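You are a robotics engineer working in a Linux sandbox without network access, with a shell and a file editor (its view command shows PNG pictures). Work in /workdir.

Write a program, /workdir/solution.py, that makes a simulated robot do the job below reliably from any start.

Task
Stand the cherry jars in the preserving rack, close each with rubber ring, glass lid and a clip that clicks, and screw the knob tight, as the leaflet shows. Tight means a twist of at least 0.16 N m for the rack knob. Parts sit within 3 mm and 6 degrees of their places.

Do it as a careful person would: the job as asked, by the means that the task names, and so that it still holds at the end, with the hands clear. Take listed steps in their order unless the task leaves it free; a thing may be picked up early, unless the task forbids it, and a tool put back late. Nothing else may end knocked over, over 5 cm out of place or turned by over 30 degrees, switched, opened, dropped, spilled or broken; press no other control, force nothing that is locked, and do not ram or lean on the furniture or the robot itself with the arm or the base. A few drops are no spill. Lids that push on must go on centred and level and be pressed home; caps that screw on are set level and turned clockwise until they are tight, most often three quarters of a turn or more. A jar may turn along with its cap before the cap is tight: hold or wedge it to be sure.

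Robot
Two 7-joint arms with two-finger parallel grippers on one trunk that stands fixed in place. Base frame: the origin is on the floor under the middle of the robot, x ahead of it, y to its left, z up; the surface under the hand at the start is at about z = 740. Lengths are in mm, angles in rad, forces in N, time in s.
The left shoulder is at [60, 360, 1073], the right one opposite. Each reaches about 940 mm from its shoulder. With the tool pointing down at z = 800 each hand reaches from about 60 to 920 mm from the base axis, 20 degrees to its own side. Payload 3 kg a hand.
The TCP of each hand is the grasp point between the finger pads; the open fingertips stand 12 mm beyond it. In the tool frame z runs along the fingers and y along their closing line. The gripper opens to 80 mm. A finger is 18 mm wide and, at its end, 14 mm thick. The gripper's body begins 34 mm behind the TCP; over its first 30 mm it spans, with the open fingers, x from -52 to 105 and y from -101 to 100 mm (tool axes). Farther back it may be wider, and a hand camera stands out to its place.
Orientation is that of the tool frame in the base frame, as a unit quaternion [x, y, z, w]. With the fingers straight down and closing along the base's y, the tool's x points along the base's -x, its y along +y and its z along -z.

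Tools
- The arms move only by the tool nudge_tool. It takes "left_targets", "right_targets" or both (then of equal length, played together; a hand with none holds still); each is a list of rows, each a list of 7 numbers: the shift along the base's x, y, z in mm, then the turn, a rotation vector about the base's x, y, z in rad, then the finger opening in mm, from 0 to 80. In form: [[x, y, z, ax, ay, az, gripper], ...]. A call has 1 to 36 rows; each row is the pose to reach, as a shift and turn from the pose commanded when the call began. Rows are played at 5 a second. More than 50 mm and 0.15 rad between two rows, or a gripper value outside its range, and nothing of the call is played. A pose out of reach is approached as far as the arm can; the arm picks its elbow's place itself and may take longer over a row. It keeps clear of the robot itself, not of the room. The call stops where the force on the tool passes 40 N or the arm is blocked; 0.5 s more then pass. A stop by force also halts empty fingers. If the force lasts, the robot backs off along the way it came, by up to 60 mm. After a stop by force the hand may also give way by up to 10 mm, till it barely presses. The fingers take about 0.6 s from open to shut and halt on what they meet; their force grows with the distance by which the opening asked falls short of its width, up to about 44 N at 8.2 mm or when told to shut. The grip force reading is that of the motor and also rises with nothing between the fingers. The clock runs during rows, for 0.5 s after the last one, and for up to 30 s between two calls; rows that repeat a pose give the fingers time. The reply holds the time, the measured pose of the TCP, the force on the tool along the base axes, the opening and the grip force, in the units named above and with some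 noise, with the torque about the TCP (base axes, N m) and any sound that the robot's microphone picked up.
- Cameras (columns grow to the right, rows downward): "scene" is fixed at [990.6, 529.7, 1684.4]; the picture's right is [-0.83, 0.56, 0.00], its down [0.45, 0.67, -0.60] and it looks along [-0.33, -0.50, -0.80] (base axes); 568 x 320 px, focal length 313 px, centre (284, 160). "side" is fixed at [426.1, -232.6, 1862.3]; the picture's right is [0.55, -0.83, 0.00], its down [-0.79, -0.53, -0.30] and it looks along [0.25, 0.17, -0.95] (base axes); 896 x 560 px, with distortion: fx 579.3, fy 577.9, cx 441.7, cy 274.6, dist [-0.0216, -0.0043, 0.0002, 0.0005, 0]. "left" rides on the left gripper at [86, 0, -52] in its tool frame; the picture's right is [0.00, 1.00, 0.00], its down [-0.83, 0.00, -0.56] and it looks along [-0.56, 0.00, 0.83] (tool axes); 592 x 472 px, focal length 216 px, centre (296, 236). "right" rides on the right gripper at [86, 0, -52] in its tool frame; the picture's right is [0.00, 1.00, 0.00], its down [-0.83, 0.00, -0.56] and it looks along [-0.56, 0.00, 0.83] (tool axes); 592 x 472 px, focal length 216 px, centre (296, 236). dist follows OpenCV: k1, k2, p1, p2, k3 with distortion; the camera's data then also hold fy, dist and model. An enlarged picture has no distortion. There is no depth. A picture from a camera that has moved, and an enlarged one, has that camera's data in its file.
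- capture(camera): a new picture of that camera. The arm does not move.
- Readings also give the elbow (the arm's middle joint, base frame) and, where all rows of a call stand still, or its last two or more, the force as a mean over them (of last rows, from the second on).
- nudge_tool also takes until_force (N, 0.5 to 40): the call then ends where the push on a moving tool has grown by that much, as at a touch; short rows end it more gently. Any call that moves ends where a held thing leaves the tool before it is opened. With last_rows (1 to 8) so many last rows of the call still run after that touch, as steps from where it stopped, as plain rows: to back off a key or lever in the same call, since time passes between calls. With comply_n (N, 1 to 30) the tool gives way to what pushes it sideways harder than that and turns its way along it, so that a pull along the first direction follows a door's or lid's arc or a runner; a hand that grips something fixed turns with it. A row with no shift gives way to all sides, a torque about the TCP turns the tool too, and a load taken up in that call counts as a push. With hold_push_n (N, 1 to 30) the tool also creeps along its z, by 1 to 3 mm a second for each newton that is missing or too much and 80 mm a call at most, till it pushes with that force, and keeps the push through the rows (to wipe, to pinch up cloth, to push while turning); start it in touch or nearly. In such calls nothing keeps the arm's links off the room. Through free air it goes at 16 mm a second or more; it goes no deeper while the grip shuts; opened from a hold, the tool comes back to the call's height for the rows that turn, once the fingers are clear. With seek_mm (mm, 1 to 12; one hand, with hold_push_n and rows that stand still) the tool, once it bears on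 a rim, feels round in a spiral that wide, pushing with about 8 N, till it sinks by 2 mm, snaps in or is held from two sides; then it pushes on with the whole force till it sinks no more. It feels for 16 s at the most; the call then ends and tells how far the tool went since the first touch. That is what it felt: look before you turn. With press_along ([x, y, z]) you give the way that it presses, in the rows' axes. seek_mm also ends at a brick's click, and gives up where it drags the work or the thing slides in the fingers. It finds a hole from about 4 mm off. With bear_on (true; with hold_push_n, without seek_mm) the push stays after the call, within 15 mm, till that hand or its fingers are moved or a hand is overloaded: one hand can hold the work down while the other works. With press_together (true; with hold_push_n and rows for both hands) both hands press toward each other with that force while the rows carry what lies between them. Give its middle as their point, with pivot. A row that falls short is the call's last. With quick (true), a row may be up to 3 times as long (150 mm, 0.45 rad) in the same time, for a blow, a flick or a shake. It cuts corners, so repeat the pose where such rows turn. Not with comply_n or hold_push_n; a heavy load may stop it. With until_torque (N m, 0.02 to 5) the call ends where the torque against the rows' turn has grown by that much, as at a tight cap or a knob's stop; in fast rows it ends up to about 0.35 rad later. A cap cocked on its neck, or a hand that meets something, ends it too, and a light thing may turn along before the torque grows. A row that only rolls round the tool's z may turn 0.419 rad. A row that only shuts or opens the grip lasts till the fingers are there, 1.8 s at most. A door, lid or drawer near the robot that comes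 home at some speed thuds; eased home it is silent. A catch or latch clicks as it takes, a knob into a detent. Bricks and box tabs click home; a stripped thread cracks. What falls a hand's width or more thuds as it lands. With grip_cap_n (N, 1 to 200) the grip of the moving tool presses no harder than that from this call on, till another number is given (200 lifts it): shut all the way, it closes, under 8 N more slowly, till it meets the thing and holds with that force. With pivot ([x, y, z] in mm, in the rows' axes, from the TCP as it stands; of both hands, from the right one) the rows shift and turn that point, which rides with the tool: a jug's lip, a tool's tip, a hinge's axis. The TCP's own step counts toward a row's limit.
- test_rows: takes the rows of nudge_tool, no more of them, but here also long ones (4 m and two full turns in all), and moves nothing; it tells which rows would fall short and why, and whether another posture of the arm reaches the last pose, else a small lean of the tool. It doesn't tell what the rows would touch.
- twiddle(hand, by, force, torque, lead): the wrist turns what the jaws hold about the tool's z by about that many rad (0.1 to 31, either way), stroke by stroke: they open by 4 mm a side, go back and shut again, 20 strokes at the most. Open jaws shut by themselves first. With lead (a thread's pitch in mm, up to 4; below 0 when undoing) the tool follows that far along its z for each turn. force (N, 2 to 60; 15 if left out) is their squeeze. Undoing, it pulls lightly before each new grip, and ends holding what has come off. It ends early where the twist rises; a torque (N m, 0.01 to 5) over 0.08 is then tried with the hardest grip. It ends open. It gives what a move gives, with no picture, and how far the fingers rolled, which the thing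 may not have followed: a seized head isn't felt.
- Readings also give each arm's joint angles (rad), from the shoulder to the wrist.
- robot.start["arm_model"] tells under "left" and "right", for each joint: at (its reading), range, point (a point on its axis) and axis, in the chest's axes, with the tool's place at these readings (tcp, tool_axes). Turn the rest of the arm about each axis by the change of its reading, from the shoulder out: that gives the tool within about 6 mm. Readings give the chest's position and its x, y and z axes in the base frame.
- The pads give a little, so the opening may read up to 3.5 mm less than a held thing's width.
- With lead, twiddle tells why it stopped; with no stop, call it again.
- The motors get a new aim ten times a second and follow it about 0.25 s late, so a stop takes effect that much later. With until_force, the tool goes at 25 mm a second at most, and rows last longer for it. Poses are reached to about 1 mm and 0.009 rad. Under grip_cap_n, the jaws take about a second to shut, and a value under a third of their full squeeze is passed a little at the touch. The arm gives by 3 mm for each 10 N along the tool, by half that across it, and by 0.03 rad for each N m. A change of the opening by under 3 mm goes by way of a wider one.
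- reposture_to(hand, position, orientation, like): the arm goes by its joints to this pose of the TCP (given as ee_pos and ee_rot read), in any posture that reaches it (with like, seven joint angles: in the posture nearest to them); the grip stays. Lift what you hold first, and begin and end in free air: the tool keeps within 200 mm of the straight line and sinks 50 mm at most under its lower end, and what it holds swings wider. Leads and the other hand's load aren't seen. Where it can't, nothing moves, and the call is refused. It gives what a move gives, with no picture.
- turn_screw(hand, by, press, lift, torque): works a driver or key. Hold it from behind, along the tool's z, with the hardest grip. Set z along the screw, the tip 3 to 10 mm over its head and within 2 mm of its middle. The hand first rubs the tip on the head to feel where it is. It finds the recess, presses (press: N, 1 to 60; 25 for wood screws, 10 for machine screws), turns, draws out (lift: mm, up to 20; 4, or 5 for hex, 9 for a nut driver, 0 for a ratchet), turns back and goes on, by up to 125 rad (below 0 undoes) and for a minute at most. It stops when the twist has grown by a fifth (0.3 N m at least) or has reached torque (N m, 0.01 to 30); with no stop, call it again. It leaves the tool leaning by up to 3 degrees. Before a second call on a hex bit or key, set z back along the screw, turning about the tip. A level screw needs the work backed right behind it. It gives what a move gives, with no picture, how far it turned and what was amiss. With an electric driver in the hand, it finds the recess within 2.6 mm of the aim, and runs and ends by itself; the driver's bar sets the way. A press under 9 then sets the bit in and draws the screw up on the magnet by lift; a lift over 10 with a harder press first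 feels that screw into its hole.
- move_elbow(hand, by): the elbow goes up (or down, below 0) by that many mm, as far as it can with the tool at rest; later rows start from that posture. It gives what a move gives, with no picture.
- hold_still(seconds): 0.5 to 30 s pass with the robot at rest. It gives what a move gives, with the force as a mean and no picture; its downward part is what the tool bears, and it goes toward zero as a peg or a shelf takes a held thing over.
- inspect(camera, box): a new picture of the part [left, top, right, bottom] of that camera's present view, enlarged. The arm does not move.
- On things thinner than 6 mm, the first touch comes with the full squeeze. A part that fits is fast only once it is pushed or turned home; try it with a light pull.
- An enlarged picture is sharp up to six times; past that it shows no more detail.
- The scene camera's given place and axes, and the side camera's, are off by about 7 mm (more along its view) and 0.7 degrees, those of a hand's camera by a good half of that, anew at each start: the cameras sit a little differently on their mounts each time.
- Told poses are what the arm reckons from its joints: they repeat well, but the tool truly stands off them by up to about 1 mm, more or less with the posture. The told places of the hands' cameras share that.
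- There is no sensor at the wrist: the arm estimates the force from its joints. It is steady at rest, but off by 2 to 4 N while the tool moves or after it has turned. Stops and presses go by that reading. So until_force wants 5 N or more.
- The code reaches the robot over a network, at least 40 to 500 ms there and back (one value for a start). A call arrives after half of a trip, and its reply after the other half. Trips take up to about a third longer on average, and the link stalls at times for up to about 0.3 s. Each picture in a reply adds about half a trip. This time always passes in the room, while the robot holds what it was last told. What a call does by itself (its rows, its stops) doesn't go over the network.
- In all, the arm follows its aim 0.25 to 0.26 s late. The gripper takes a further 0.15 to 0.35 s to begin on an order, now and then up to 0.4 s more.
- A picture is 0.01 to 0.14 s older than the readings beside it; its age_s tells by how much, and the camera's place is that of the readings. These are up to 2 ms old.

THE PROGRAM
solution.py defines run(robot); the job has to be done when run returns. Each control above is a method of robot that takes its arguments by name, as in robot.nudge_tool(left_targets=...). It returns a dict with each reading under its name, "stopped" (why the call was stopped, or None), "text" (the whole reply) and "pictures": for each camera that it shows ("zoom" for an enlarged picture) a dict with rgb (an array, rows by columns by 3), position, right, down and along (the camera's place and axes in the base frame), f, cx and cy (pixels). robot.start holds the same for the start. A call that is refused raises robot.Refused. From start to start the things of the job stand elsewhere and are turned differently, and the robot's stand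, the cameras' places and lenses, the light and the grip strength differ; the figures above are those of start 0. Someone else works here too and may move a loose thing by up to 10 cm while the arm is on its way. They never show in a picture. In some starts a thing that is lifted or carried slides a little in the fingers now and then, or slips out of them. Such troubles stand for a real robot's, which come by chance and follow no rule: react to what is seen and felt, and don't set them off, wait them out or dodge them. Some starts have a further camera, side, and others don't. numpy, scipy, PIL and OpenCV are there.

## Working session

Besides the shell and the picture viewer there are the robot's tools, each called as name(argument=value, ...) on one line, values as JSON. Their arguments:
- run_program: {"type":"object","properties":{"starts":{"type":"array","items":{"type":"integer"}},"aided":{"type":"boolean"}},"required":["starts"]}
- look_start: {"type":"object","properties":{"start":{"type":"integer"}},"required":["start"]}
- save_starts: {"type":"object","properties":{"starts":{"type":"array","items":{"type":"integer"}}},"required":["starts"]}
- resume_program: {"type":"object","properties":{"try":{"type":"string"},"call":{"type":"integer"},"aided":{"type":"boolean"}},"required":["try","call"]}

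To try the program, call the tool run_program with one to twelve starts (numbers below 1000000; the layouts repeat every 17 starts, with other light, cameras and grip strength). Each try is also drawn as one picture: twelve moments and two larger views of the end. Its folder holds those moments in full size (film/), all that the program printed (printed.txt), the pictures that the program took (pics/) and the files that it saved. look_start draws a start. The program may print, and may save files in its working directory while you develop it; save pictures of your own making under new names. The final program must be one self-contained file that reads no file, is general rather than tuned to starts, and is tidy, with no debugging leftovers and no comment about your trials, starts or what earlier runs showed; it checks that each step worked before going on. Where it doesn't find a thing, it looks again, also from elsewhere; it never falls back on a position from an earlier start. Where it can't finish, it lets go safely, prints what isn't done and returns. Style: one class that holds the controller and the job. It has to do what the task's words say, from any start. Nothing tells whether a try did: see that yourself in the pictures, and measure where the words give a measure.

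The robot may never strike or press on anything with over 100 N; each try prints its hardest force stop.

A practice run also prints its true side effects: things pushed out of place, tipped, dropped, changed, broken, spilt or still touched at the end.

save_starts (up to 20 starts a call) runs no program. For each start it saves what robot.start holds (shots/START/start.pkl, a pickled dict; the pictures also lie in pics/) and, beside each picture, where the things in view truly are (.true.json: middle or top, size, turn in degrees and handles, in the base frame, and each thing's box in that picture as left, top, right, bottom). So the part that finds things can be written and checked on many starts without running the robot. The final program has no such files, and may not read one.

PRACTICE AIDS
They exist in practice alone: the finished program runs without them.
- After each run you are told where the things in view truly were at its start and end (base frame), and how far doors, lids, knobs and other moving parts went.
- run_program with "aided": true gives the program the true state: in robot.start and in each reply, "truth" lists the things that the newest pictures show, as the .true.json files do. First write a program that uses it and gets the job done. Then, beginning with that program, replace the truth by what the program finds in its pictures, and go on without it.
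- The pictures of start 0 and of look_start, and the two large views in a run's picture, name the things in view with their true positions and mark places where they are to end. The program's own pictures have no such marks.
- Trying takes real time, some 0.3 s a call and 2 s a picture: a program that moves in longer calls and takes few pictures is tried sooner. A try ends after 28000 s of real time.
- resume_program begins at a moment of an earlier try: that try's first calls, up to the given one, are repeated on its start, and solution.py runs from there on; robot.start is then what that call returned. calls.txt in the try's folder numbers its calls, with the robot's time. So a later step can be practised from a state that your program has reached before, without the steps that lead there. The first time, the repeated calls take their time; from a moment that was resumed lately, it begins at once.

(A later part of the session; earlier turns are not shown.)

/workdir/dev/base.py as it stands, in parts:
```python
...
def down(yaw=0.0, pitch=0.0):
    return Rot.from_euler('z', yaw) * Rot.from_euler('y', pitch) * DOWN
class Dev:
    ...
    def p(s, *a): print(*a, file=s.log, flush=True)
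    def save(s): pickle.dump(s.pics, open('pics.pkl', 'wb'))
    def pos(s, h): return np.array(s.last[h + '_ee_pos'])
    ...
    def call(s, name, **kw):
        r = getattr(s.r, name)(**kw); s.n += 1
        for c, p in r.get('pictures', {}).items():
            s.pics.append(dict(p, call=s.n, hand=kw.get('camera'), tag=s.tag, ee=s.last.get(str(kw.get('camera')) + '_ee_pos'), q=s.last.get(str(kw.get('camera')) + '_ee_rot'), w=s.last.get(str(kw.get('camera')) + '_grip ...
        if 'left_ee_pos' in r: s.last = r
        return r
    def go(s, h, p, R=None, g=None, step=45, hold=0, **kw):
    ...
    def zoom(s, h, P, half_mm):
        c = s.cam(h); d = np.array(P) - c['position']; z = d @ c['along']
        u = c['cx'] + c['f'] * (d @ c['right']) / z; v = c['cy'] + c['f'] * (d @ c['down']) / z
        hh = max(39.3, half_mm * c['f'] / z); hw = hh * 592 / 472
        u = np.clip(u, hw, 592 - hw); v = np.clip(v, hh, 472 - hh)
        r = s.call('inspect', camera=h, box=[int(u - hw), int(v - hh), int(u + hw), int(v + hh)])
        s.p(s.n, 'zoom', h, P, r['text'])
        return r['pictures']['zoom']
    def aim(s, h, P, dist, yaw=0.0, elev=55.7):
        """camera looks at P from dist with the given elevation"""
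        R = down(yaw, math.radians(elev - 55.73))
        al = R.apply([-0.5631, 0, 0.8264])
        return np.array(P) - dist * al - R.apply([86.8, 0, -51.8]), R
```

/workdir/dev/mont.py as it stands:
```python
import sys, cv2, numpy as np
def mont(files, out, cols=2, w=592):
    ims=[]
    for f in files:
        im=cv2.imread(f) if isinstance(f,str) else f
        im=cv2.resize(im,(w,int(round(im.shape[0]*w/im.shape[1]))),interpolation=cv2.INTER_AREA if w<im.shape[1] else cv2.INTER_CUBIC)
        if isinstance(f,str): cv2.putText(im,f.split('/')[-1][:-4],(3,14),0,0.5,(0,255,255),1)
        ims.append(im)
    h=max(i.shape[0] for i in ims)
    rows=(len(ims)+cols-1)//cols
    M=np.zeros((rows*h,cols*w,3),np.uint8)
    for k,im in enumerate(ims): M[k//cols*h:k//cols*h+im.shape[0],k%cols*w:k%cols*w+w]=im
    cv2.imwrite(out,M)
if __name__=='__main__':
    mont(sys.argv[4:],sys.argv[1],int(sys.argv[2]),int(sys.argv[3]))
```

run_program(starts=[0])

```text
start 0: the program ran to its end; ended at 72 s after 62 calls; force stops 0; side effects: none; picture: runs/004_start0/film.png
truly, at the start (base frame, mm): preserving rack middle [697.0, 10.0, 813.0], turned -91.0 degrees; small cherry jar middle [534.0, 75.0, 780.0], turned -2.0 degrees; rubber jar ring middle [554.0, -222.0, 757.0], turned -13.0 degrees; glass jar lid middle [883.0, -150.0, 746.0], turned -10.0 degrees; small cherry jar middle [774.0, 397.0, 780.0], turned 148.0 degrees; rubber jar ring middle [550.0, -296.0, 757.0], turned 7.0 degrees; glass jar lid middle [666.0, -482.0, 746.0], turned -80.0 degrees; small cherry jar middle [627.0, 491.0, 780.0], turned 169.0 degrees; rubber jar ring middle [545.0, -371.0, 757.0], turned 2.0 degrees; glass jar lid middle [846.0, -319.0, 746.0], turned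 149.0 degrees; small cherry jar middle [817.0, 266.0, 780.0], turned 169.0 degrees; rubber jar ring middle [541.0, -447.0, 757.0], turned -18.0 degrees; glass jar lid middle [688.0, -305.0, 746.0], turned -59.0 degrees; spring clip middle [529.0, -57.0, 761.0], turned 132.0 degrees; spring clip middle [713.0, 189.0, 761.0], turned -170.0 degrees; spring clip middle [841.0, 158.0, 761.0], turned -120.0 degrees
truly, at the end (base frame, mm): preserving rack middle [697.0, 10.0, 813.0], turned -91.0 degrees; small cherry jar middle [534.0, 75.0, 780.0], turned -2.0 degrees; rubber jar ring middle [554.0, -222.0, 757.0], turned -13.0 degrees; glass jar lid middle [883.0, -150.0, 746.0], turned -10.0 degrees; small cherry jar middle [774.0, 397.0, 780.0], turned 148.0 degrees; rubber jar ring middle [550.0, -296.0, 757.0], turned 7.0 degrees; glass jar lid middle [666.0, -482.0, 746.0], turned -80.0 degrees; small cherry jar middle [627.0, 491.0, 780.0], turned 169.0 degrees; rubber jar ring middle [545.0, -371.0, 757.0], turned 2.0 degrees; glass jar lid middle [846.0, -319.0, 746.0], turned 149.0 degrees; small cherry jar middle [817.0, 266.0, 780.0], turned 169.0 degrees; rubber jar ring middle [541.0, -447.0, 757.0], turned -18.0 degrees; glass jar lid middle [688.0, -305.0, 746.0], turned -59.0 degrees; spring clip middle [529.0, -57.0, 761.0], turned 132.0 degrees; spring clip middle [713.0, 189.0, 761.0], turned -170.0 degrees; spring clip middle [841.0, 158.0, 761.0], turned -120.0 degrees
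```

```bash
cd /workdir/runs/004_start0; ls; grep -v zoom log.txt | cut -c1-150 | head -30; cd pics; python3 /workdir/dev/mont.py /tmp/a.png 3 592 $(ls *zoom.png | head -5)
```

```text
calls.txt
film
film.png
log.txt
pics
pics.pkl
printed.txt
solution.py
1 t 1.6 right [559.7, -169.8, 1050.2] [ 0.    0.   -0.11] F [-0.6, -1.3, -0.8] T [-0.12, -0.2, -0.12] w 80.1 0.0 None [] []
2 t 5.3 left [559.6, 159.0, 1126.5] [-43.52 -43.39 -82.18] F [-1.0, -2.3, -0.4] T [0.12, -0.14, -0.11] w 80.1 0.0 None [] []
4 t 9.0 right [560.1, -169.9, 1049.8] [ 0.13  0.25 90.16] F [-0.5, -0.3, -0.2] T [-0.02, -0.04, 0.27] w 80.1 0.0 None [] []
6 t 11.0 right [559.8, -170.1, 1049.9] [-0.13 -0.13 90.16] F [-0.1, -0.1, 0.3] T [0.01, 0.06, 0.26] w 53.9 0.0 None [] []
8 t 13.1 right [559.9, -170.1, 1049.8] [-0.13 -0.13 90.16] F [-0.5, 0.0, 0.4] T [-0.02, -0.01, 0.27] w 14.0 0.1 None [] []
10 t 17.4 right [559.7, -169.9, 1050.0] [ 0.   -0.11 -0.23] F [-0.4, -0.4, -0.5] T [-0.2, 0.02, 0.03] w 79.4 0.0 None [] []
12 t 21.2 left [560.2, 349.9, 1100.0] [ 0.   -0.11  0.23] F [0.4, 0.0, 1.2] T [-0.02, -0.01, 0.07] w 80.1 0.1 None [] []
13 t 23.5 right [582.4, -380.6, 961.9] [0.23 0.11 0.  ] F [-0.2, -0.5, -0.7] T [-0.06, -0.31, 0.19] w 79.4 0.1 None [] []
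16 t 26.3 right [629.9, -443.1, 936.0] [-0.24  0.59 51.44] F [-1.2, 1.1, -0.6] T [-0.19, -0.02, 0.22] w 79.4 0.0 None [] []
19 t 29.0 right [680.4, -392.4, 952.2] [-15.53  14.76  90.87] F [0.1, 0.4, 0.6] T [0.15, 0.06, 0.16] w 79.4 0.0 None [] []
22 t 32.1 right [699.8, -366.4, 951.7] [-8.7  28.44 33.38] F [0.7, 1.0, 0.4] T [-0.02, -0.01, 0.2] w 79.4 0.1 None [] []
25 t 35.2 right [451.5, -380.0, 951.2] [ -0.12 -20.87   0.12] F [-1.3, -0.2, 1.1] T [-0.09, 0.05, 0.11] w 79.4 0.1 None [] []
28 t 37.9 right [573.9, -270.9, 953.1] [ -4.48 -10.14 -45.73] F [-1.1, -0.5, 0.3] T [-0.23, -0.18, 0.2] w 79.4 0.1 None [] []
31 t 40.6 right [677.8, -348.4, 950.0] [ 10.73  11.36 -85.2 ] F [0.4, -1.8, -0.5] T [-0.13, -0.06, -0.09] w 79.4 0.1 None [] []
34 t 44.3 right [665.7, -380.6, 903.9] [ 0.   14.36 -0.11] F [0.3, 0.2, 0.0] T [-0.12, -0.05, 0.32] w 79.4 0.0 None [] []
37 t 46.6 right [500.0, -399.9, 1099.5] [ 0.23 -0.23 -0.34] F [-0.5, -0.8, -0.7] T [-0.04, 0.03, 0.09] w 79.4 0.0 None [] []
38 t 48.5 left [501.6, 330.4, 961.7] [ 0.11  0.23 -0.11] F [0.1, -0.1, 0.2] T [-0.05, 0.23, -0.15] w 80.1 0.1 None [] []
41 t 51.4 left [549.5, 266.5, 936.1] [-0.24  0.36 51.44] F [1.4, 0.0, 0.4] T [0.11, 0.3, -0.01] w 80.1 0.2 None [] []
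44 t 54.0 left [600.3, 316.4, 952.1] [-15.28  14.89  91.04] F [1.9, 1.6, -0.1] T [-0.03, 0.51, -0.33] w 80.1 0.1 None [] []
47 t 57.1 left [620.4, 344.5, 951.8] [-9.05 28.44 33.37] F [0.7, 1.6, 0.1] T [0.0, 0.18, 0.06] w 80.1 0.1 None [] []
50 t 61.0 left [378.0, 330.5, 950.6] [  0.23 -19.7    1.15] F [-0.1, 0.6, 0.2] T [-0.1, 0.21, -0.16] w 80.1 0.0 None ['left hand out of reach, approac
53 t 63.7 left [493.8, 439.1, 953.7] [ -4.48  -9.78 -45.74] F [-1.4, 0.9, -0.4] T [-0.1, -0.18, -0.14] w 80.1 0.0 None [] []
56 t 66.4 left [598.1, 361.3, 949.3] [ 10.62  11.38 -85.6 ] F [-2.5, -0.9, -1.3] T [0.16, -0.41, 0.08] w 80.1 0.1 None [] []
59 t 70.0 left [585.5, 330.2, 903.5] [-0.11 14.48  0.  ] F [-0.2, 2.3, 0.3] T [-0.2, 0.02, 0.04] w 80.1 0.0 None [] []
62 t 72.3 left [499.8, 399.3, 1100.1] [ 0.   -0.11  0.  ] F [0.7, 1.0, -1.3] T [-0.04, 0.12, -0.04] w 80.1 0.1 None [] []
```

View /tmp/a.png

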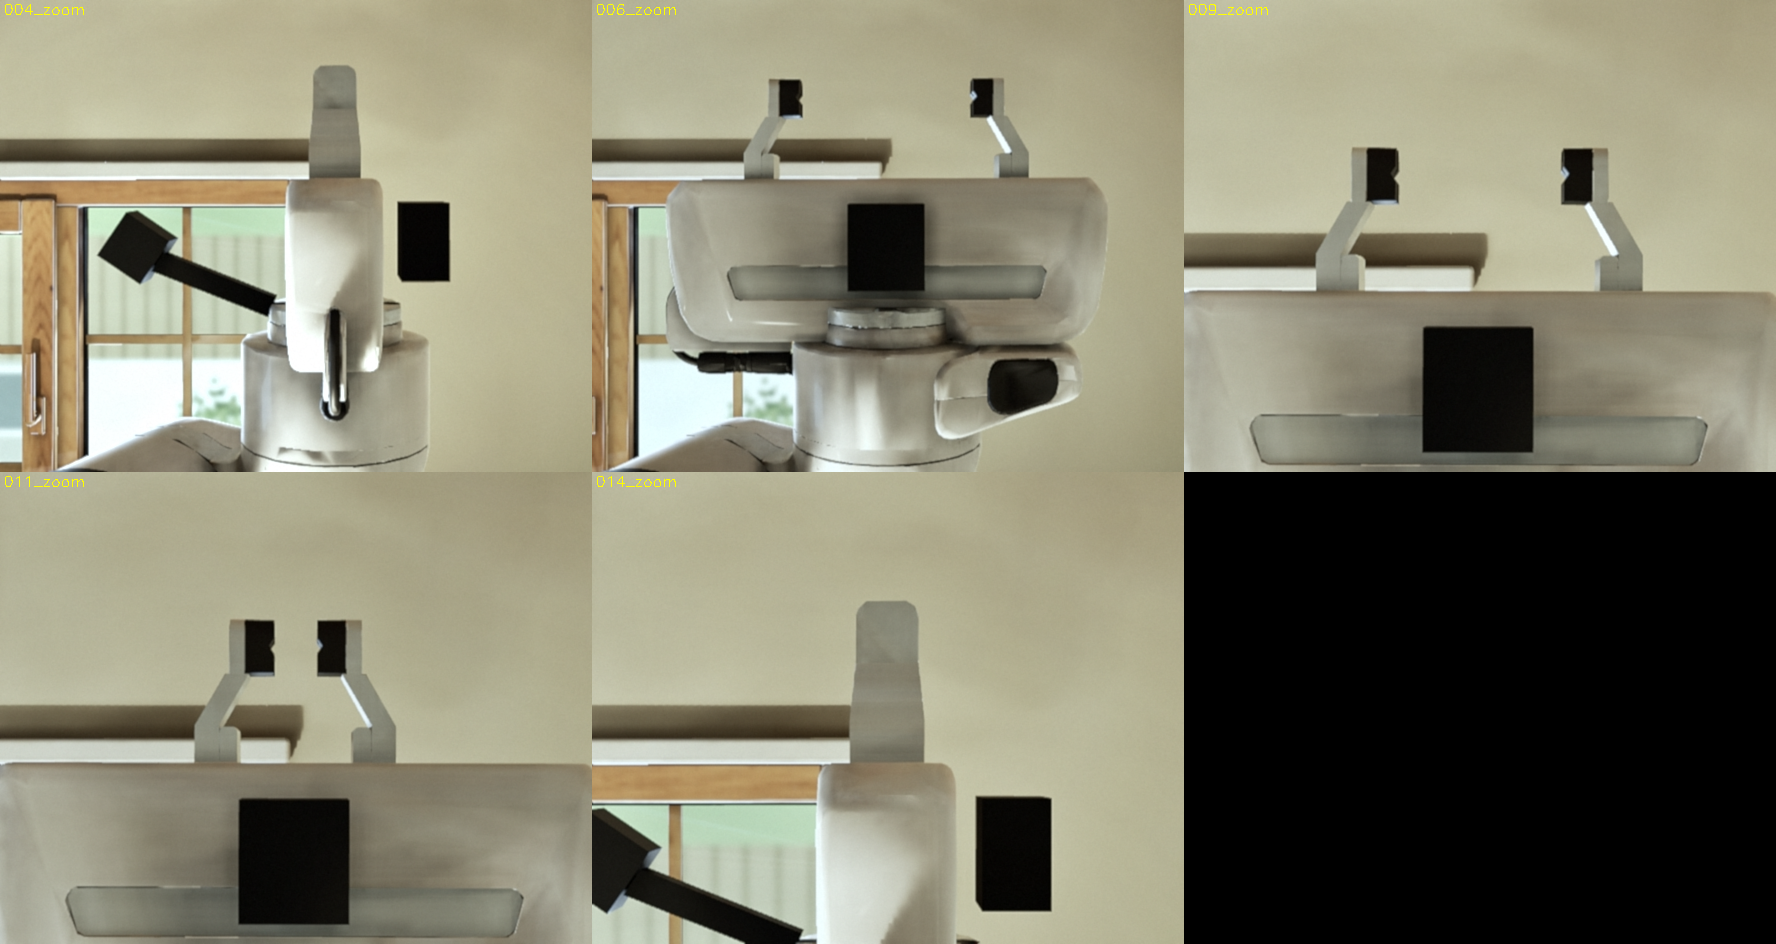

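```bash
cd /workdir; cat > dev/cal.py <<'EOF'
import numpy as np, cv2, pickle, sys, itertools, time
from scipy.spatial.transform import Rotation as Rot
from scipy.optimize import least_squares
np.set_printoptions(suppress=True, precision=2, linewidth=200)
class View:
    def __init__(s, p, mount=np.zeros(6)):
        s.rgb = p['rgb']; s.f = p['f']; s.c = np.array([p['cx'], p['cy']])
        s.R0 = Rot.from_matrix(np.array([p['right'], p['down'], p['along']]).T).as_matrix(); s.p0 = np.array(p['position'], float)
        s.set(mount); s.d = p
    def set(s, m):
        s.R = s.R0 @ Rot.from_rotvec(np.array(m[3:6]) * 1e-3).as_matrix(); s.p = s.p0 + s.R0 @ m[:3]
        s.fs = 1 + m[6] * 1e-3 if len(m) > 6 else 1
    def proj(s, P):
        q = (np.asarray(P) - s.p) @ s.R
        return s.c - 0.5 + s.f * s.fs * q[..., :2] / np.maximum(q[..., 2:], 1e-3)
    def ray(s, uv):
        uv = (np.asarray(uv, float) + 0.5 - s.c) / (s.f * s.fs)
        return np.concatenate([uv, np.ones(uv.shape[:-1] + (1,))], -1) @ s.R.T
    def plane(s, uv, z):
        r = s.ray(uv); return s.p + r * ((z - s.p[2]) / r[..., 2:])
    def ortho(s, cen, half, res, z=740, img=None):
        g = np.arange(-half, half, res)
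        P = np.stack([*np.meshgrid(cen[0] + g, cen[1] + g, indexing='ij'), np.full((len(g),) * 2, z)], -1)
        uv = s.proj(P).astype(np.float32)
        im = cv2.remap(s.rgb if img is None else img, uv[..., 0], uv[..., 1], cv2.INTER_CUBIC)
        ok = (uv[..., 0] > 2) & (uv[..., 1] > 2) & (uv[..., 0] < s.rgb.shape[1] - 3) & (uv[..., 1] < s.rgb.shape[0] - 3)
        return im, ok, uv
def matches(views, cen, half=150, res=0.6):
    O = []
    for v in views:
        g = np.log(v.rgb.astype(np.float32).sum(2) + 30)
        im, ok, uv = v.ortho(cen, half, res, img=g)
        im = cv2.GaussianBlur(im, (0, 0), 1.2) - cv2.GaussianBlur(im, (0, 0), 5)
        O.append((np.clip(im, -.06, .06), ok, uv))
    out = []; w = 24; m = 26; n = O[0][0].shape[0]
    for a, b in itertools.combinations(range(len(views)), 2):
        A, oa, ua = O[a]; B, ob, ub = O[b]
        for i in range(w + m, n - w - m, 32):
            for j in range(w + m, n - w - m, 32):
                if not oa[i - w:i + w + 1, j - w:j + w + 1].all() or not ob[i - w - m:i + w + m + 1, j - w - m:j + w + m + 1].all(): continue
                c = cv2.matchTemplate(B[i - w - m:i + w + m + 1, j - w - m:j + w + m + 1], A[i - w:i + w + 1, j - w:j + w + 1], cv2.TM_CCOEFF_NORMED)
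                k, l = np.unravel_index(c.argmax(), c.shape)
                if c[k, l] < 0.75 or min(k, l) < 1 or max(k, l) > 2 * m - 1: continue
                q = c[k - 1:k + 2, l - 1:l + 2].astype(float)
                g = np.array([q[2, 1] - q[0, 1], q[1, 2] - q[1, 0]]) / 2
                hxy = (q[2, 2] + q[0, 0] - q[0, 2] - q[2, 0]) / 4
                H = -np.array([[q[2, 1] + q[0, 1] - 2 * q[1, 1], hxy], [hxy, q[1, 2] + q[1, 0] - 2 * q[1, 1]]])
                e, V = np.linalg.eigh(H)
                if e[0] < 0.002: continue
                d = np.linalg.solve(H, g) + [k - m, l - m]
                Pa = np.array([cen[0] - half + i * res, cen[1] - half + j * res, 740]); Pb = Pa + [*(d * res), 0]
                out.append((a, b, *views[a].proj(Pa), *views[b].proj(Pb), *((V * np.sqrt(np.minimum(e / 0.05, 1))).T).ravel()))
    return np.array(out)
def solve(views, M, nf=6, x0=None):
    def res(x):
        Pa = np.zeros((len(M), 3)); Pb = Pa.copy()
        for k, v in enumerate(views):
            v.set(x[1:])
            Pa[M[:, 0] == k] = v.plane(M[M[:, 0] == k, 2:4], 740 + x[0]); Pb[M[:, 1] == k] = v.plane(M[M[:, 1] == k, 4:6], 740 + x[0])
        return np.einsum('nij,nj->ni', M[:, 6:].reshape(-1, 2, 2), (Pa - Pb)[:, :2]).ravel()
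    x = np.zeros(nf + 1) if x0 is None else x0
    for fs in (3, 1, 0.3):
        r = least_squares(lambda x: np.r_[res(x), x * 0.01], x, loss='cauchy', f_scale=fs); x = r.x
    e = res(x); C = np.linalg.inv(r.jac.T @ r.jac) * 0.2 ** 2
    return x, np.median(abs(e)), np.sqrt(np.diag(C))
if __name__ == '__main__':
    pics = pickle.load(open(sys.argv[1], 'rb'))
    for h, cen in (('right', [680, -380]), ('left', [600, 330])):
        allv = [View(p) for p in pics if p['tag'] == 'cal' and p['hand'] == h and p['f'] > 220]
        for sel in (range(8), (0, 2, 4, 6), (1, 3, 5, 7), (0, 2, 6), (2, 4, 6)):
            vs = [allv[i] for i in sel]
            for v in vs: v.set(np.zeros(6))
            t = time.time(); M = matches(vs, cen); x, e, sd = solve(vs, M)
            print(h, list(sel), len(M), x, round(e, 3), sd, round(time.time() - t, 1))
            if len(vs) == 8: print('   with f', *solve(vs, M, 7))
EOF
python3 dev/cal.py runs/004_start0/pics.pkl
```

```text
right [0, 1, 2, 3, 4, 5, 6, 7] 2534 [-0.29 -0.45  3.3  -5.51  1.04  2.62 -0.23] 0.168 [0.03 0.05 0.03 0.19 0.11 0.16 0.26] 0.8
   with f [-0.28 -0.46  3.28 -5.58  0.96  2.64 -0.28  2.44] 0.16841131716060068 [0.03 0.05 0.03 0.2  0.11 0.16 0.26 0.98]
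right [0, 2, 4, 6] 541 [ -0.11   0.04   2.59 -11.1   -1.31   1.38   2.02] 0.167 [0.09 0.12 0.09 0.77 0.33 0.36 0.39] 0.2
right [1, 3, 5, 7] 539 [-0.39 -1.56  3.82 -3.93  3.28  5.67 -2.88] 0.084 [0.04 0.12 0.06 0.28 0.19 0.36 0.62] 0.2
right [0, 2, 6] 282 [  1.44  -0.33   4.21 -12.7    1.32   2.44   2.84] 0.058 [0.13 0.28 0.13 1.41 0.47 0.9  1.64] 0.1
right [2, 4, 6] 261 [-0.12  0.07  3.74 -5.7   1.51  1.21  2.08] 0.072 [0.1  0.12 0.1  0.89 0.4  0.37 0.39] 0.2
left [0, 1, 2, 3, 4, 5, 6, 7] 2680 [-0.63  1.37  1.29 -2.28 -2.15 -2.2   2.17] 0.142 [0.03 0.05 0.03 0.17 0.09 0.16 0.21] 0.8
   with f [-0.63  1.37  1.27 -2.33 -2.22 -2.2   2.15  2.02] 0.1426086658468761 [0.02 0.05 0.03 0.17 0.1  0.16 0.21 0.86]
left [0, 2, 4, 6] 582 [-0.54  1.57  1.88 -0.74 -0.99 -2.59  3.78] 0.124 [0.08 0.1  0.06 0.59 0.26 0.32 0.35] 0.2
left [1, 3, 5, 7] 566 [-0.97  0.36  0.92 -2.29 -2.17  0.27 -0.54] 0.069 [0.04 0.12 0.05 0.24 0.16 0.36 0.59] 0.2
left [0, 2, 6] 290 [-1.73  3.03  0.67 -2.65 -2.89 -7.19 10.44] 0.098 [0.13 0.29 0.14 1.16 0.45 0.93 1.7 ] 0.1
left [2, 4, 6] 254 [-0.63  1.79  0.78 -5.52 -3.43 -3.07  3.94] 0.078 [0.09 0.12 0.1  0.75 0.34 0.37 0.41] 0.1
```

```bash
cd /workdir; cat > dev/e3.py <<'EOF'
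def run(robot):
    d = Dev(robot)
    def fingers(h):
        d.tag = 'fingers'
        for g in (80, 40, 0):
            d.go(h, d.pos(h), None, g, hold=5)
            d.call('inspect', camera=h, box=[166, 220, 426, 427] if g == 80 else [216, 250, 376, 377] if g == 40 else [247, 280, 345, 358])
        d.go(h, d.pos(h), None, 80, hold=3)
    def show(h, name, dz, half, yaws=(0, math.pi / 2), elevs=(0,)):
        o = 'left' if h == 'right' else 'right'; s = 1 if h == 'left' else -1
        P = np.array([560, s * 100, 1030.])
        d.tag = name + '_own'
        d.go(h, [*d.pos(h)[:2], 1030], hold=0)
        d.go(h, P, down(), hold=2)
        d.zoom(h, P + [0, 0, dz], half * 1.1)
        d.tag = name + '_side'
        for yaw in yaws:
            d.go(h, P, down(-s * yaw), hold=2)
            for e in elevs:
                p, R = d.aim(o, P + [0, 0, dz], 280, s * math.pi / 2, e)
                d.go(o, p, R, hold=2)
                d.zoom(o, P + [0, 0, dz], half)
        d.go(o, [520, -s * 330, 1080], down())
    def pick(h, p, yaw, g0, cap):
        d.go(h, [p[0], p[1], 950], down(yaw), g0)
        d.go(h, [p[0], p[1], p[2] + 30], down(yaw), hold=1)
        d.tag = 'hover'
        d.zoom(h, p, 45)
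        d.go(h, p, down(yaw), step=15, hold=1)
        d.go(h, p, down(yaw), 0, hold=6, grip_cap_n=cap)
        d.tag = 'gripped'
        d.zoom(h, p, 45)
    def back(h, p, yaw, g0):
        d.go(h, [p[0], p[1], 1000], down(yaw))
        d.go(h, [p[0], p[1], p[2] + 20], down(yaw), hold=1)
        d.go(h, [p[0], p[1], p[2] + .5], down(yaw), step=8, hold=1)
        d.go(h, d.pos(h), down(yaw), g0, hold=4)
        d.go(h, [p[0], p[1], 1000], down(yaw))
    fingers('left'); fingers('right')
    d.go('right', [520, -330, 1080], down())
    p = [627, 491, 798]
    pick('left', p, 0, 75, 30); show('left', 'jar', -18, 50); back('left', p, 0, 75)
    p = [713, 189, 787]; yaw = math.radians(-80)
    pick('left', p, yaw, 40, 20); show('left', 'clip', -22, 40); back('left', p, yaw, 40)
    d.go('left', [520, 330, 1080], down())
    p = [550, -296, 765.5]
    pick('right', p, 0, 63, 15); show('right', 'ring', -8, 40, (math.pi / 2,)); back('right', p, 0, 63)
    p = [688, -305, 754]
    pick('right', p, 0, 72, 20); show('right', 'lid', -8, 40, (math.pi / 2,), (0, -15)); back('right', p, 0, 72)
    p = [613, -141, 772]
    pick('right', p, 0, 60, 20); show('right', 'knob', -10, 40, (math.pi / 2,), (0, -20)); back('right', p, 0, 60)
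    d.tag = 'rack'
    for yaw, e, dist in ((0.8, 30, 260), (0.8, 60, 260), (0, 75, 260)):
        p, R = d.aim('right', [697, 10, 790], dist, yaw, e)
        d.go('right', [p[0], p[1], 1000], R)
        d.go('right', p, R, hold=2)
        d.zoom('right', [697, 10, 780], 120)
        d.zoom('right', [651, -36, 750], 45)
        d.zoom('right', [697, 10, 877], 15)
    d.save()
EOF
cat dev/base.py dev/e3.py > solution.py
python3 - <<'EOF'
import sys; sys.path.insert(0,'dev')
from cal import *
import json
p=json.load(open('runs/003_start0/pics/015_zoom.json')); p['rgb']=None
v=View(p,np.array([-0.45,3.3,-5.51,1.04,2.62,-0.23]))
b=v.plane([887-592,70],740); print(b)
for z in (770,775,780,785): print(z, v.plane([890-592,224],z))
EOF
```

```text
[ 593.72 -139.89  740.  ]
770 [ 608.81 -139.3   770.  ]
775 [ 603.12 -139.31  775.  ]
780 [ 597.42 -139.33  780.  ]
785 [ 591.73 -139.34  785.  ]
```

```bash
cd /workdir; python3 - <<'EOF'
import sys; sys.path.insert(0,'dev')
from cal import *
import json
p=json.load(open('runs/002_start0/pics/006_zoom.json')); p['rgb']=None
v=View(p,np.array([-0.45,3.3,-5.51,1.04,2.62,-0.23]))
for z in (770,775,780,785): print(z, v.plane([101,96],z))
EOF
```

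```text
770 [ 596.96 -136.3   770.  ]
775 [ 596.23 -137.62  775.  ]
780 [ 595.51 -138.93  780.  ]
785 [ 594.78 -140.25  785.  ]
```

```bash
cd /workdir; sed -i 's/p = \[613, -141, 772\]/p = [595, -139.5, 773]/' dev/e3.py; cat dev/base.py dev/e3.py > solution.py
```

```text
(no output)
```

run_program(starts=[0])

```text
start 0: the program ran to its end; ended at 208 s after 131 calls; force stops 0; side effects: none; picture: runs/005_start0/film.png
truly, at the start (base frame, mm): preserving rack middle [697.0, 10.0, 813.0], turned -91.0 degrees; small cherry jar middle [534.0, 75.0, 780.0], turned -2.0 degrees; rubber jar ring middle [554.0, -222.0, 757.0], turned -13.0 degrees; glass jar lid middle [883.0, -150.0, 746.0], turned -10.0 degrees; small cherry jar middle [774.0, 397.0, 780.0], turned 148.0 degrees; rubber jar ring middle [550.0, -296.0, 757.0], turned 7.0 degrees; glass jar lid middle [666.0, -482.0, 746.0], turned -80.0 degrees; small cherry jar middle [627.0, 491.0, 780.0], turned 169.0 degrees; rubber jar ring middle [545.0, -371.0, 757.0], turned 2.0 degrees; glass jar lid middle [846.0, -319.0, 746.0], turned 149.0 degrees; small cherry jar middle [817.0, 266.0, 780.0], turned 169.0 degrees; rubber jar ring middle [541.0, -447.0, 757.0], turned -18.0 degrees; glass jar lid middle [688.0, -305.0, 746.0], turned -59.0 degrees; spring clip middle [529.0, -57.0, 761.0], turned 132.0 degrees; spring clip middle [713.0, 189.0, 761.0], turned -170.0 degrees; spring clip middle [841.0, 158.0, 761.0], turned -120.0 degrees
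truly, at the end (base frame, mm): preserving rack middle [697.0, 10.0, 813.0], turned -91.0 degrees; small cherry jar middle [534.0, 75.0, 780.0], turned -2.0 degrees; rubber jar ring middle [556.0, -221.0, 757.0], turned -13.0 degrees; glass jar lid middle [883.0, -150.0, 746.0], turned -10.0 degrees; small cherry jar middle [774.0, 397.0, 780.0], turned 148.0 degrees; rubber jar ring middle [550.0, -295.0, 757.0], turned 6.0 degrees; glass jar lid middle [666.0, -482.0, 746.0], turned -80.0 degrees; small cherry jar middle [627.0, 491.0, 780.0], turned 169.0 degrees; rubber jar ring middle [547.0, -369.0, 757.0], turned 2.0 degrees; glass jar lid middle [846.0, -319.0, 746.0], turned 149.0 degrees; small cherry jar middle [817.0, 266.0, 780.0], turned 169.0 degrees; rubber jar ring middle [542.0, -446.0, 757.0], turned -18.0 degrees; glass jar lid middle [629.0, -321.0, 746.0], turned -64.0 degrees; spring clip middle [529.0, -57.0, 761.0], turned 132.0 degrees; spring clip middle [714.0, 190.0, 761.0], turned -170.0 degrees; spring clip middle [841.0, 158.0, 761.0], turned -120.0 degrees
```

```bash
cd /workdir; cat > dev/pk.py <<'EOF'
import sys, pickle, cv2
sys.path.insert(0,'/workdir/dev')
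from mont import mont
pics=pickle.load(open(sys.argv[1],'rb'))
if len(sys.argv)==2:
    print(' '.join(f"{i}:{p['tag']}" for i,p in enumerate(pics)))
else:
    ims=[]
    for i in sys.argv[5:]:
        p=pics[int(i)]; im=cv2.cvtColor(p['rgb'],cv2.COLOR_RGB2BGR); cv2.putText(im,f"{i} {p['tag']}",(3,16),0,0.6,(0,255,255),1); ims.append(im)
    mont(ims,sys.argv[2],int(sys.argv[3]),int(sys.argv[4]))
EOF
python3 dev/pk.py runs/005_start0/pics.pkl; grep -v zoom runs/005_start0/log.txt | awk '$NF!="" {print}' | grep -v " 0\.[0-3] None \[\] \[\]" | cut -c1-190 | awk 'NR%3==1' | head -30;  python3 dev/pk.py runs/005_start0/pics.pkl /tmp/a.png 3 592 0 1 2 3 4 5;  python3 dev/pk.py runs/005_start0/pics.pkl /tmp/b.png 3 592 6 7 8 9 11 12
```

```text
0:fingers 1:fingers 2:fingers 3:fingers 4:fingers 5:fingers 6:hover 7:gripped 8:jar_own 9:jar_side 10:jar_side 11:hover 12:gripped 13:clip_own 14:clip_side 15:clip_side 16:hover 17:gripped 18:ring_own 19:ring_side 20:hover 21:gripped 22:lid_own 23:lid_side 24:lid_side 25:hover 26:gripped 27:knob_own 28:knob_side 29:knob_side 30:rack 31:rack 32:rack 33:rack 34:rack 35:rack 36:rack 37:rack 38:rack
5 t 7.3 left [583.5, 236.4, 1069.5] [0. 0. 0.] F [0.2, 0.0, -0.1] T [0.07, 0.09, 0.02] w 0.0 33.3 None [] []
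22 t 30.2 left [627.1, 491.1, 1029.1] [0.11 0.23 0.23] F [0.7, 1.3, -2.8] T [-0.17, 0.21, -0.01] w 50.8 26.8 None [] []
28 t 42.0 left [559.9, 100.4, 1029.7] [  0.38   0.38 -89.92] F [-2.4, 0.4, -2.7] T [0.01, -0.37, 0.05] w 50.8 26.0 None [] []
34 t 53.2 left [627.8, 490.8, 799.1] [-0.11 -0.11  0.  ] F [-0.4, 0.9, -1.8] T [-0.04, -0.12, 0.07] w 50.8 26.8 None [] []
44 t 69.4 left [560.5, 99.0, 1030.0] [ 0.11  0.34 -0.11] F [0.7, 0.9, -1.7] T [0.11, 0.03, -0.17] w 15.0 17.7 None [] []
53 t 85.2 left [711.9, 188.1, 1000.5] [  0.12   0.37 -79.86] F [-1.7, 0.7, 0.5] T [-0.09, -0.38, -0.05] w 15.0 18.0 None [] []
63 t 101.8 right [551.2, -295.9, 768.1] [0. 0. 0.] F [-3.4, -1.8, 13.9] T [-0.25, -0.2, 0.18] w 54.9 12.2 None [] []
68 t 109.5 right [560.3, -100.0, 1029.5] [ 0.   -0.13 89.68] F [-0.6, -0.1, -0.5] T [-0.06, -0.29, 0.07] w 54.6 11.9 None [] []
74 t 123.2 right [550.3, -295.9, 768.1] [ 0.   -0.11 -0.23] F [-2.2, -1.3, 6.4] T [-0.04, -0.11, 0.11] w 54.6 13.4 None [] []
104 t 171.8 right [559.7, -100.3, 1031.1] [-0.11 -0.11 -0.11] F [-0.1, -0.7, -0.5] T [-0.2, -0.04, 0.06] w 33.2 16.9 None [] []
113 t 189.7 right [594.8, -139.4, 792.5] [ 0.11  0.   -0.23] F [-0.3, -1.1, -0.1] T [-0.01, 0.01, 0.13] w 33.2 17.2 None [] []
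```

View /tmp/a.png

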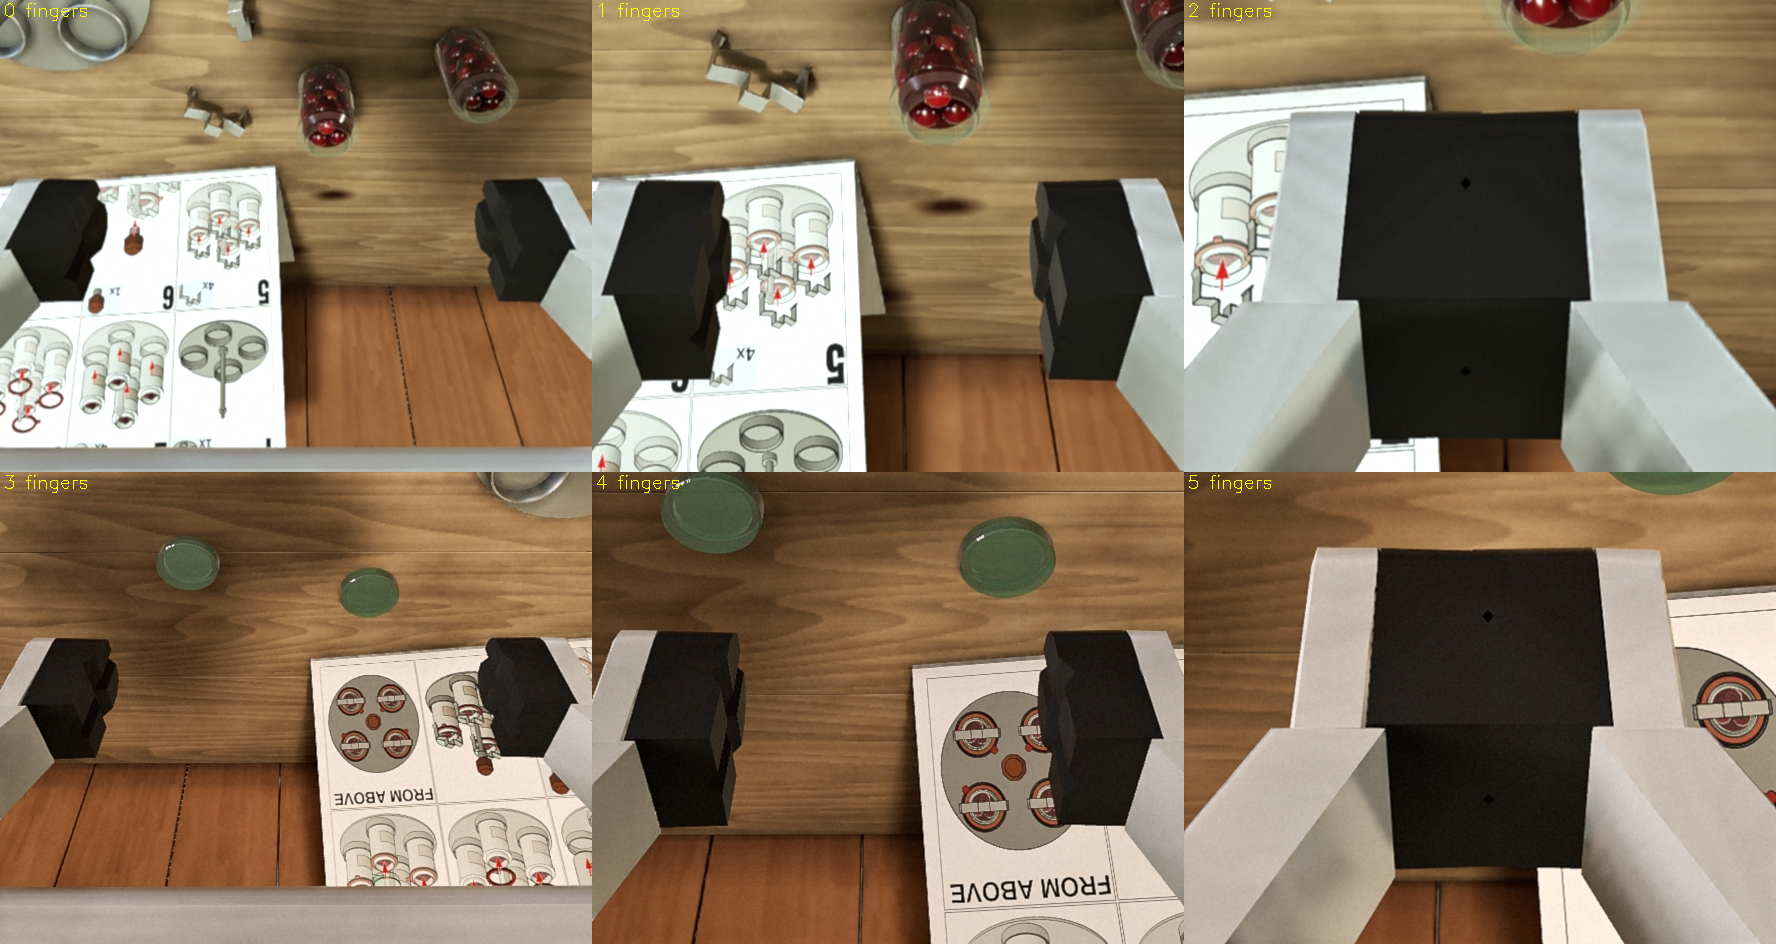

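View /tmp/b.png

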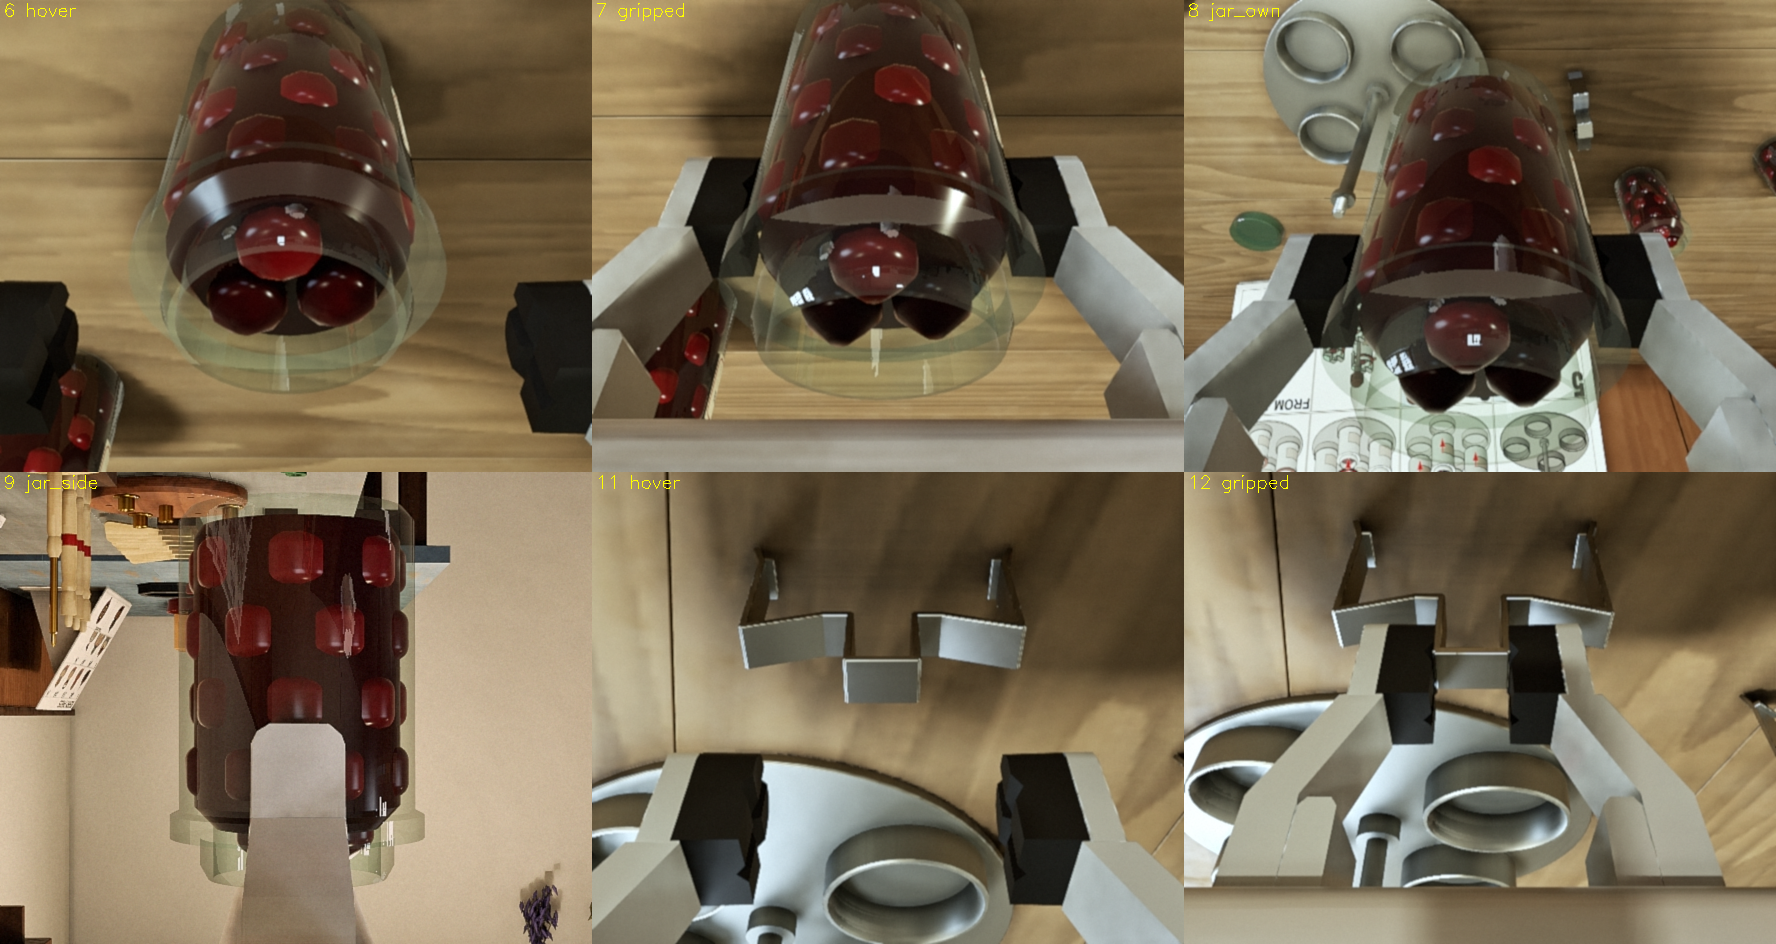

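```bash
cd /workdir; python3 dev/pk.py runs/005_start0/pics.pkl /tmp/a.png 3 592 15 17 19 20 21 28;  python3 dev/pk.py runs/005_start0/pics.pkl /tmp/b.png 3 592 25 27 29 31 32 34; grep -v zoom runs/005_start0/log.txt | awk '$1>=59 && $1<=64 || $1>=78 && $1<=84' | cut -c1-170
```

```text
59 t 96.6 right [549.8, -295.8, 949.5] [0.34 0.11 0.11] F [-0.3, -0.2, 0.4] T [-0.16, 0.02, 0.1] w 63.0 0.0 None [] []
60 t 98.3 right [550.1, -296.6, 795.4] [0.11 0.   0.  ] F [-0.8, -0.2, 1.3] T [-0.05, -0.25, 0.16] w 63.0 0.0 None [] []
62 t 99.7 right [549.6, -295.7, 768.1] [ 0.   -0.11  0.  ] F [-3.8, -0.9, 7.8] T [-0.19, -0.17, 0.22] w 63.0 0.0 None [] []
63 t 101.8 right [551.2, -295.9, 768.1] [0. 0. 0.] F [-3.4, -1.8, 13.9] T [-0.25, -0.2, 0.18] w 54.9 12.2 None [] []
78 t 130.4 right [688.2, -304.6, 783.6] [-0.11  0.11  0.23] F [-0.1, 0.2, -0.7] T [-0.17, 0.01, -0.01] w 71.8 0.0 None [] []
80 t 131.9 right [687.8, -305.6, 753.7] [-0.11  0.   -0.23] F [-0.2, 0.0, -0.2] T [-0.03, -0.02, 0.06] w 71.8 0.1 None [] []
81 t 134.0 right [688.0, -304.9, 754.6] [ 0.23 -0.34  0.11] F [-1.4, 0.4, 0.2] T [-0.18, -0.07, 0.01] w 39.5 0.1 None [] []
83 t 136.3 right [687.5, -305.3, 1030.1] [0.   0.   0.11] F [-1.0, 0.6, -0.3] T [-0.2, -0.22, -0.01] w 0.0 0.2 None [] []
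84 t 138.5 right [560.6, -99.1, 1029.5] [0.   0.   0.11] F [0.3, -0.3, -0.9] T [-0.1, 0.06, -0.03] w 0.0 0.0 None [] []
```

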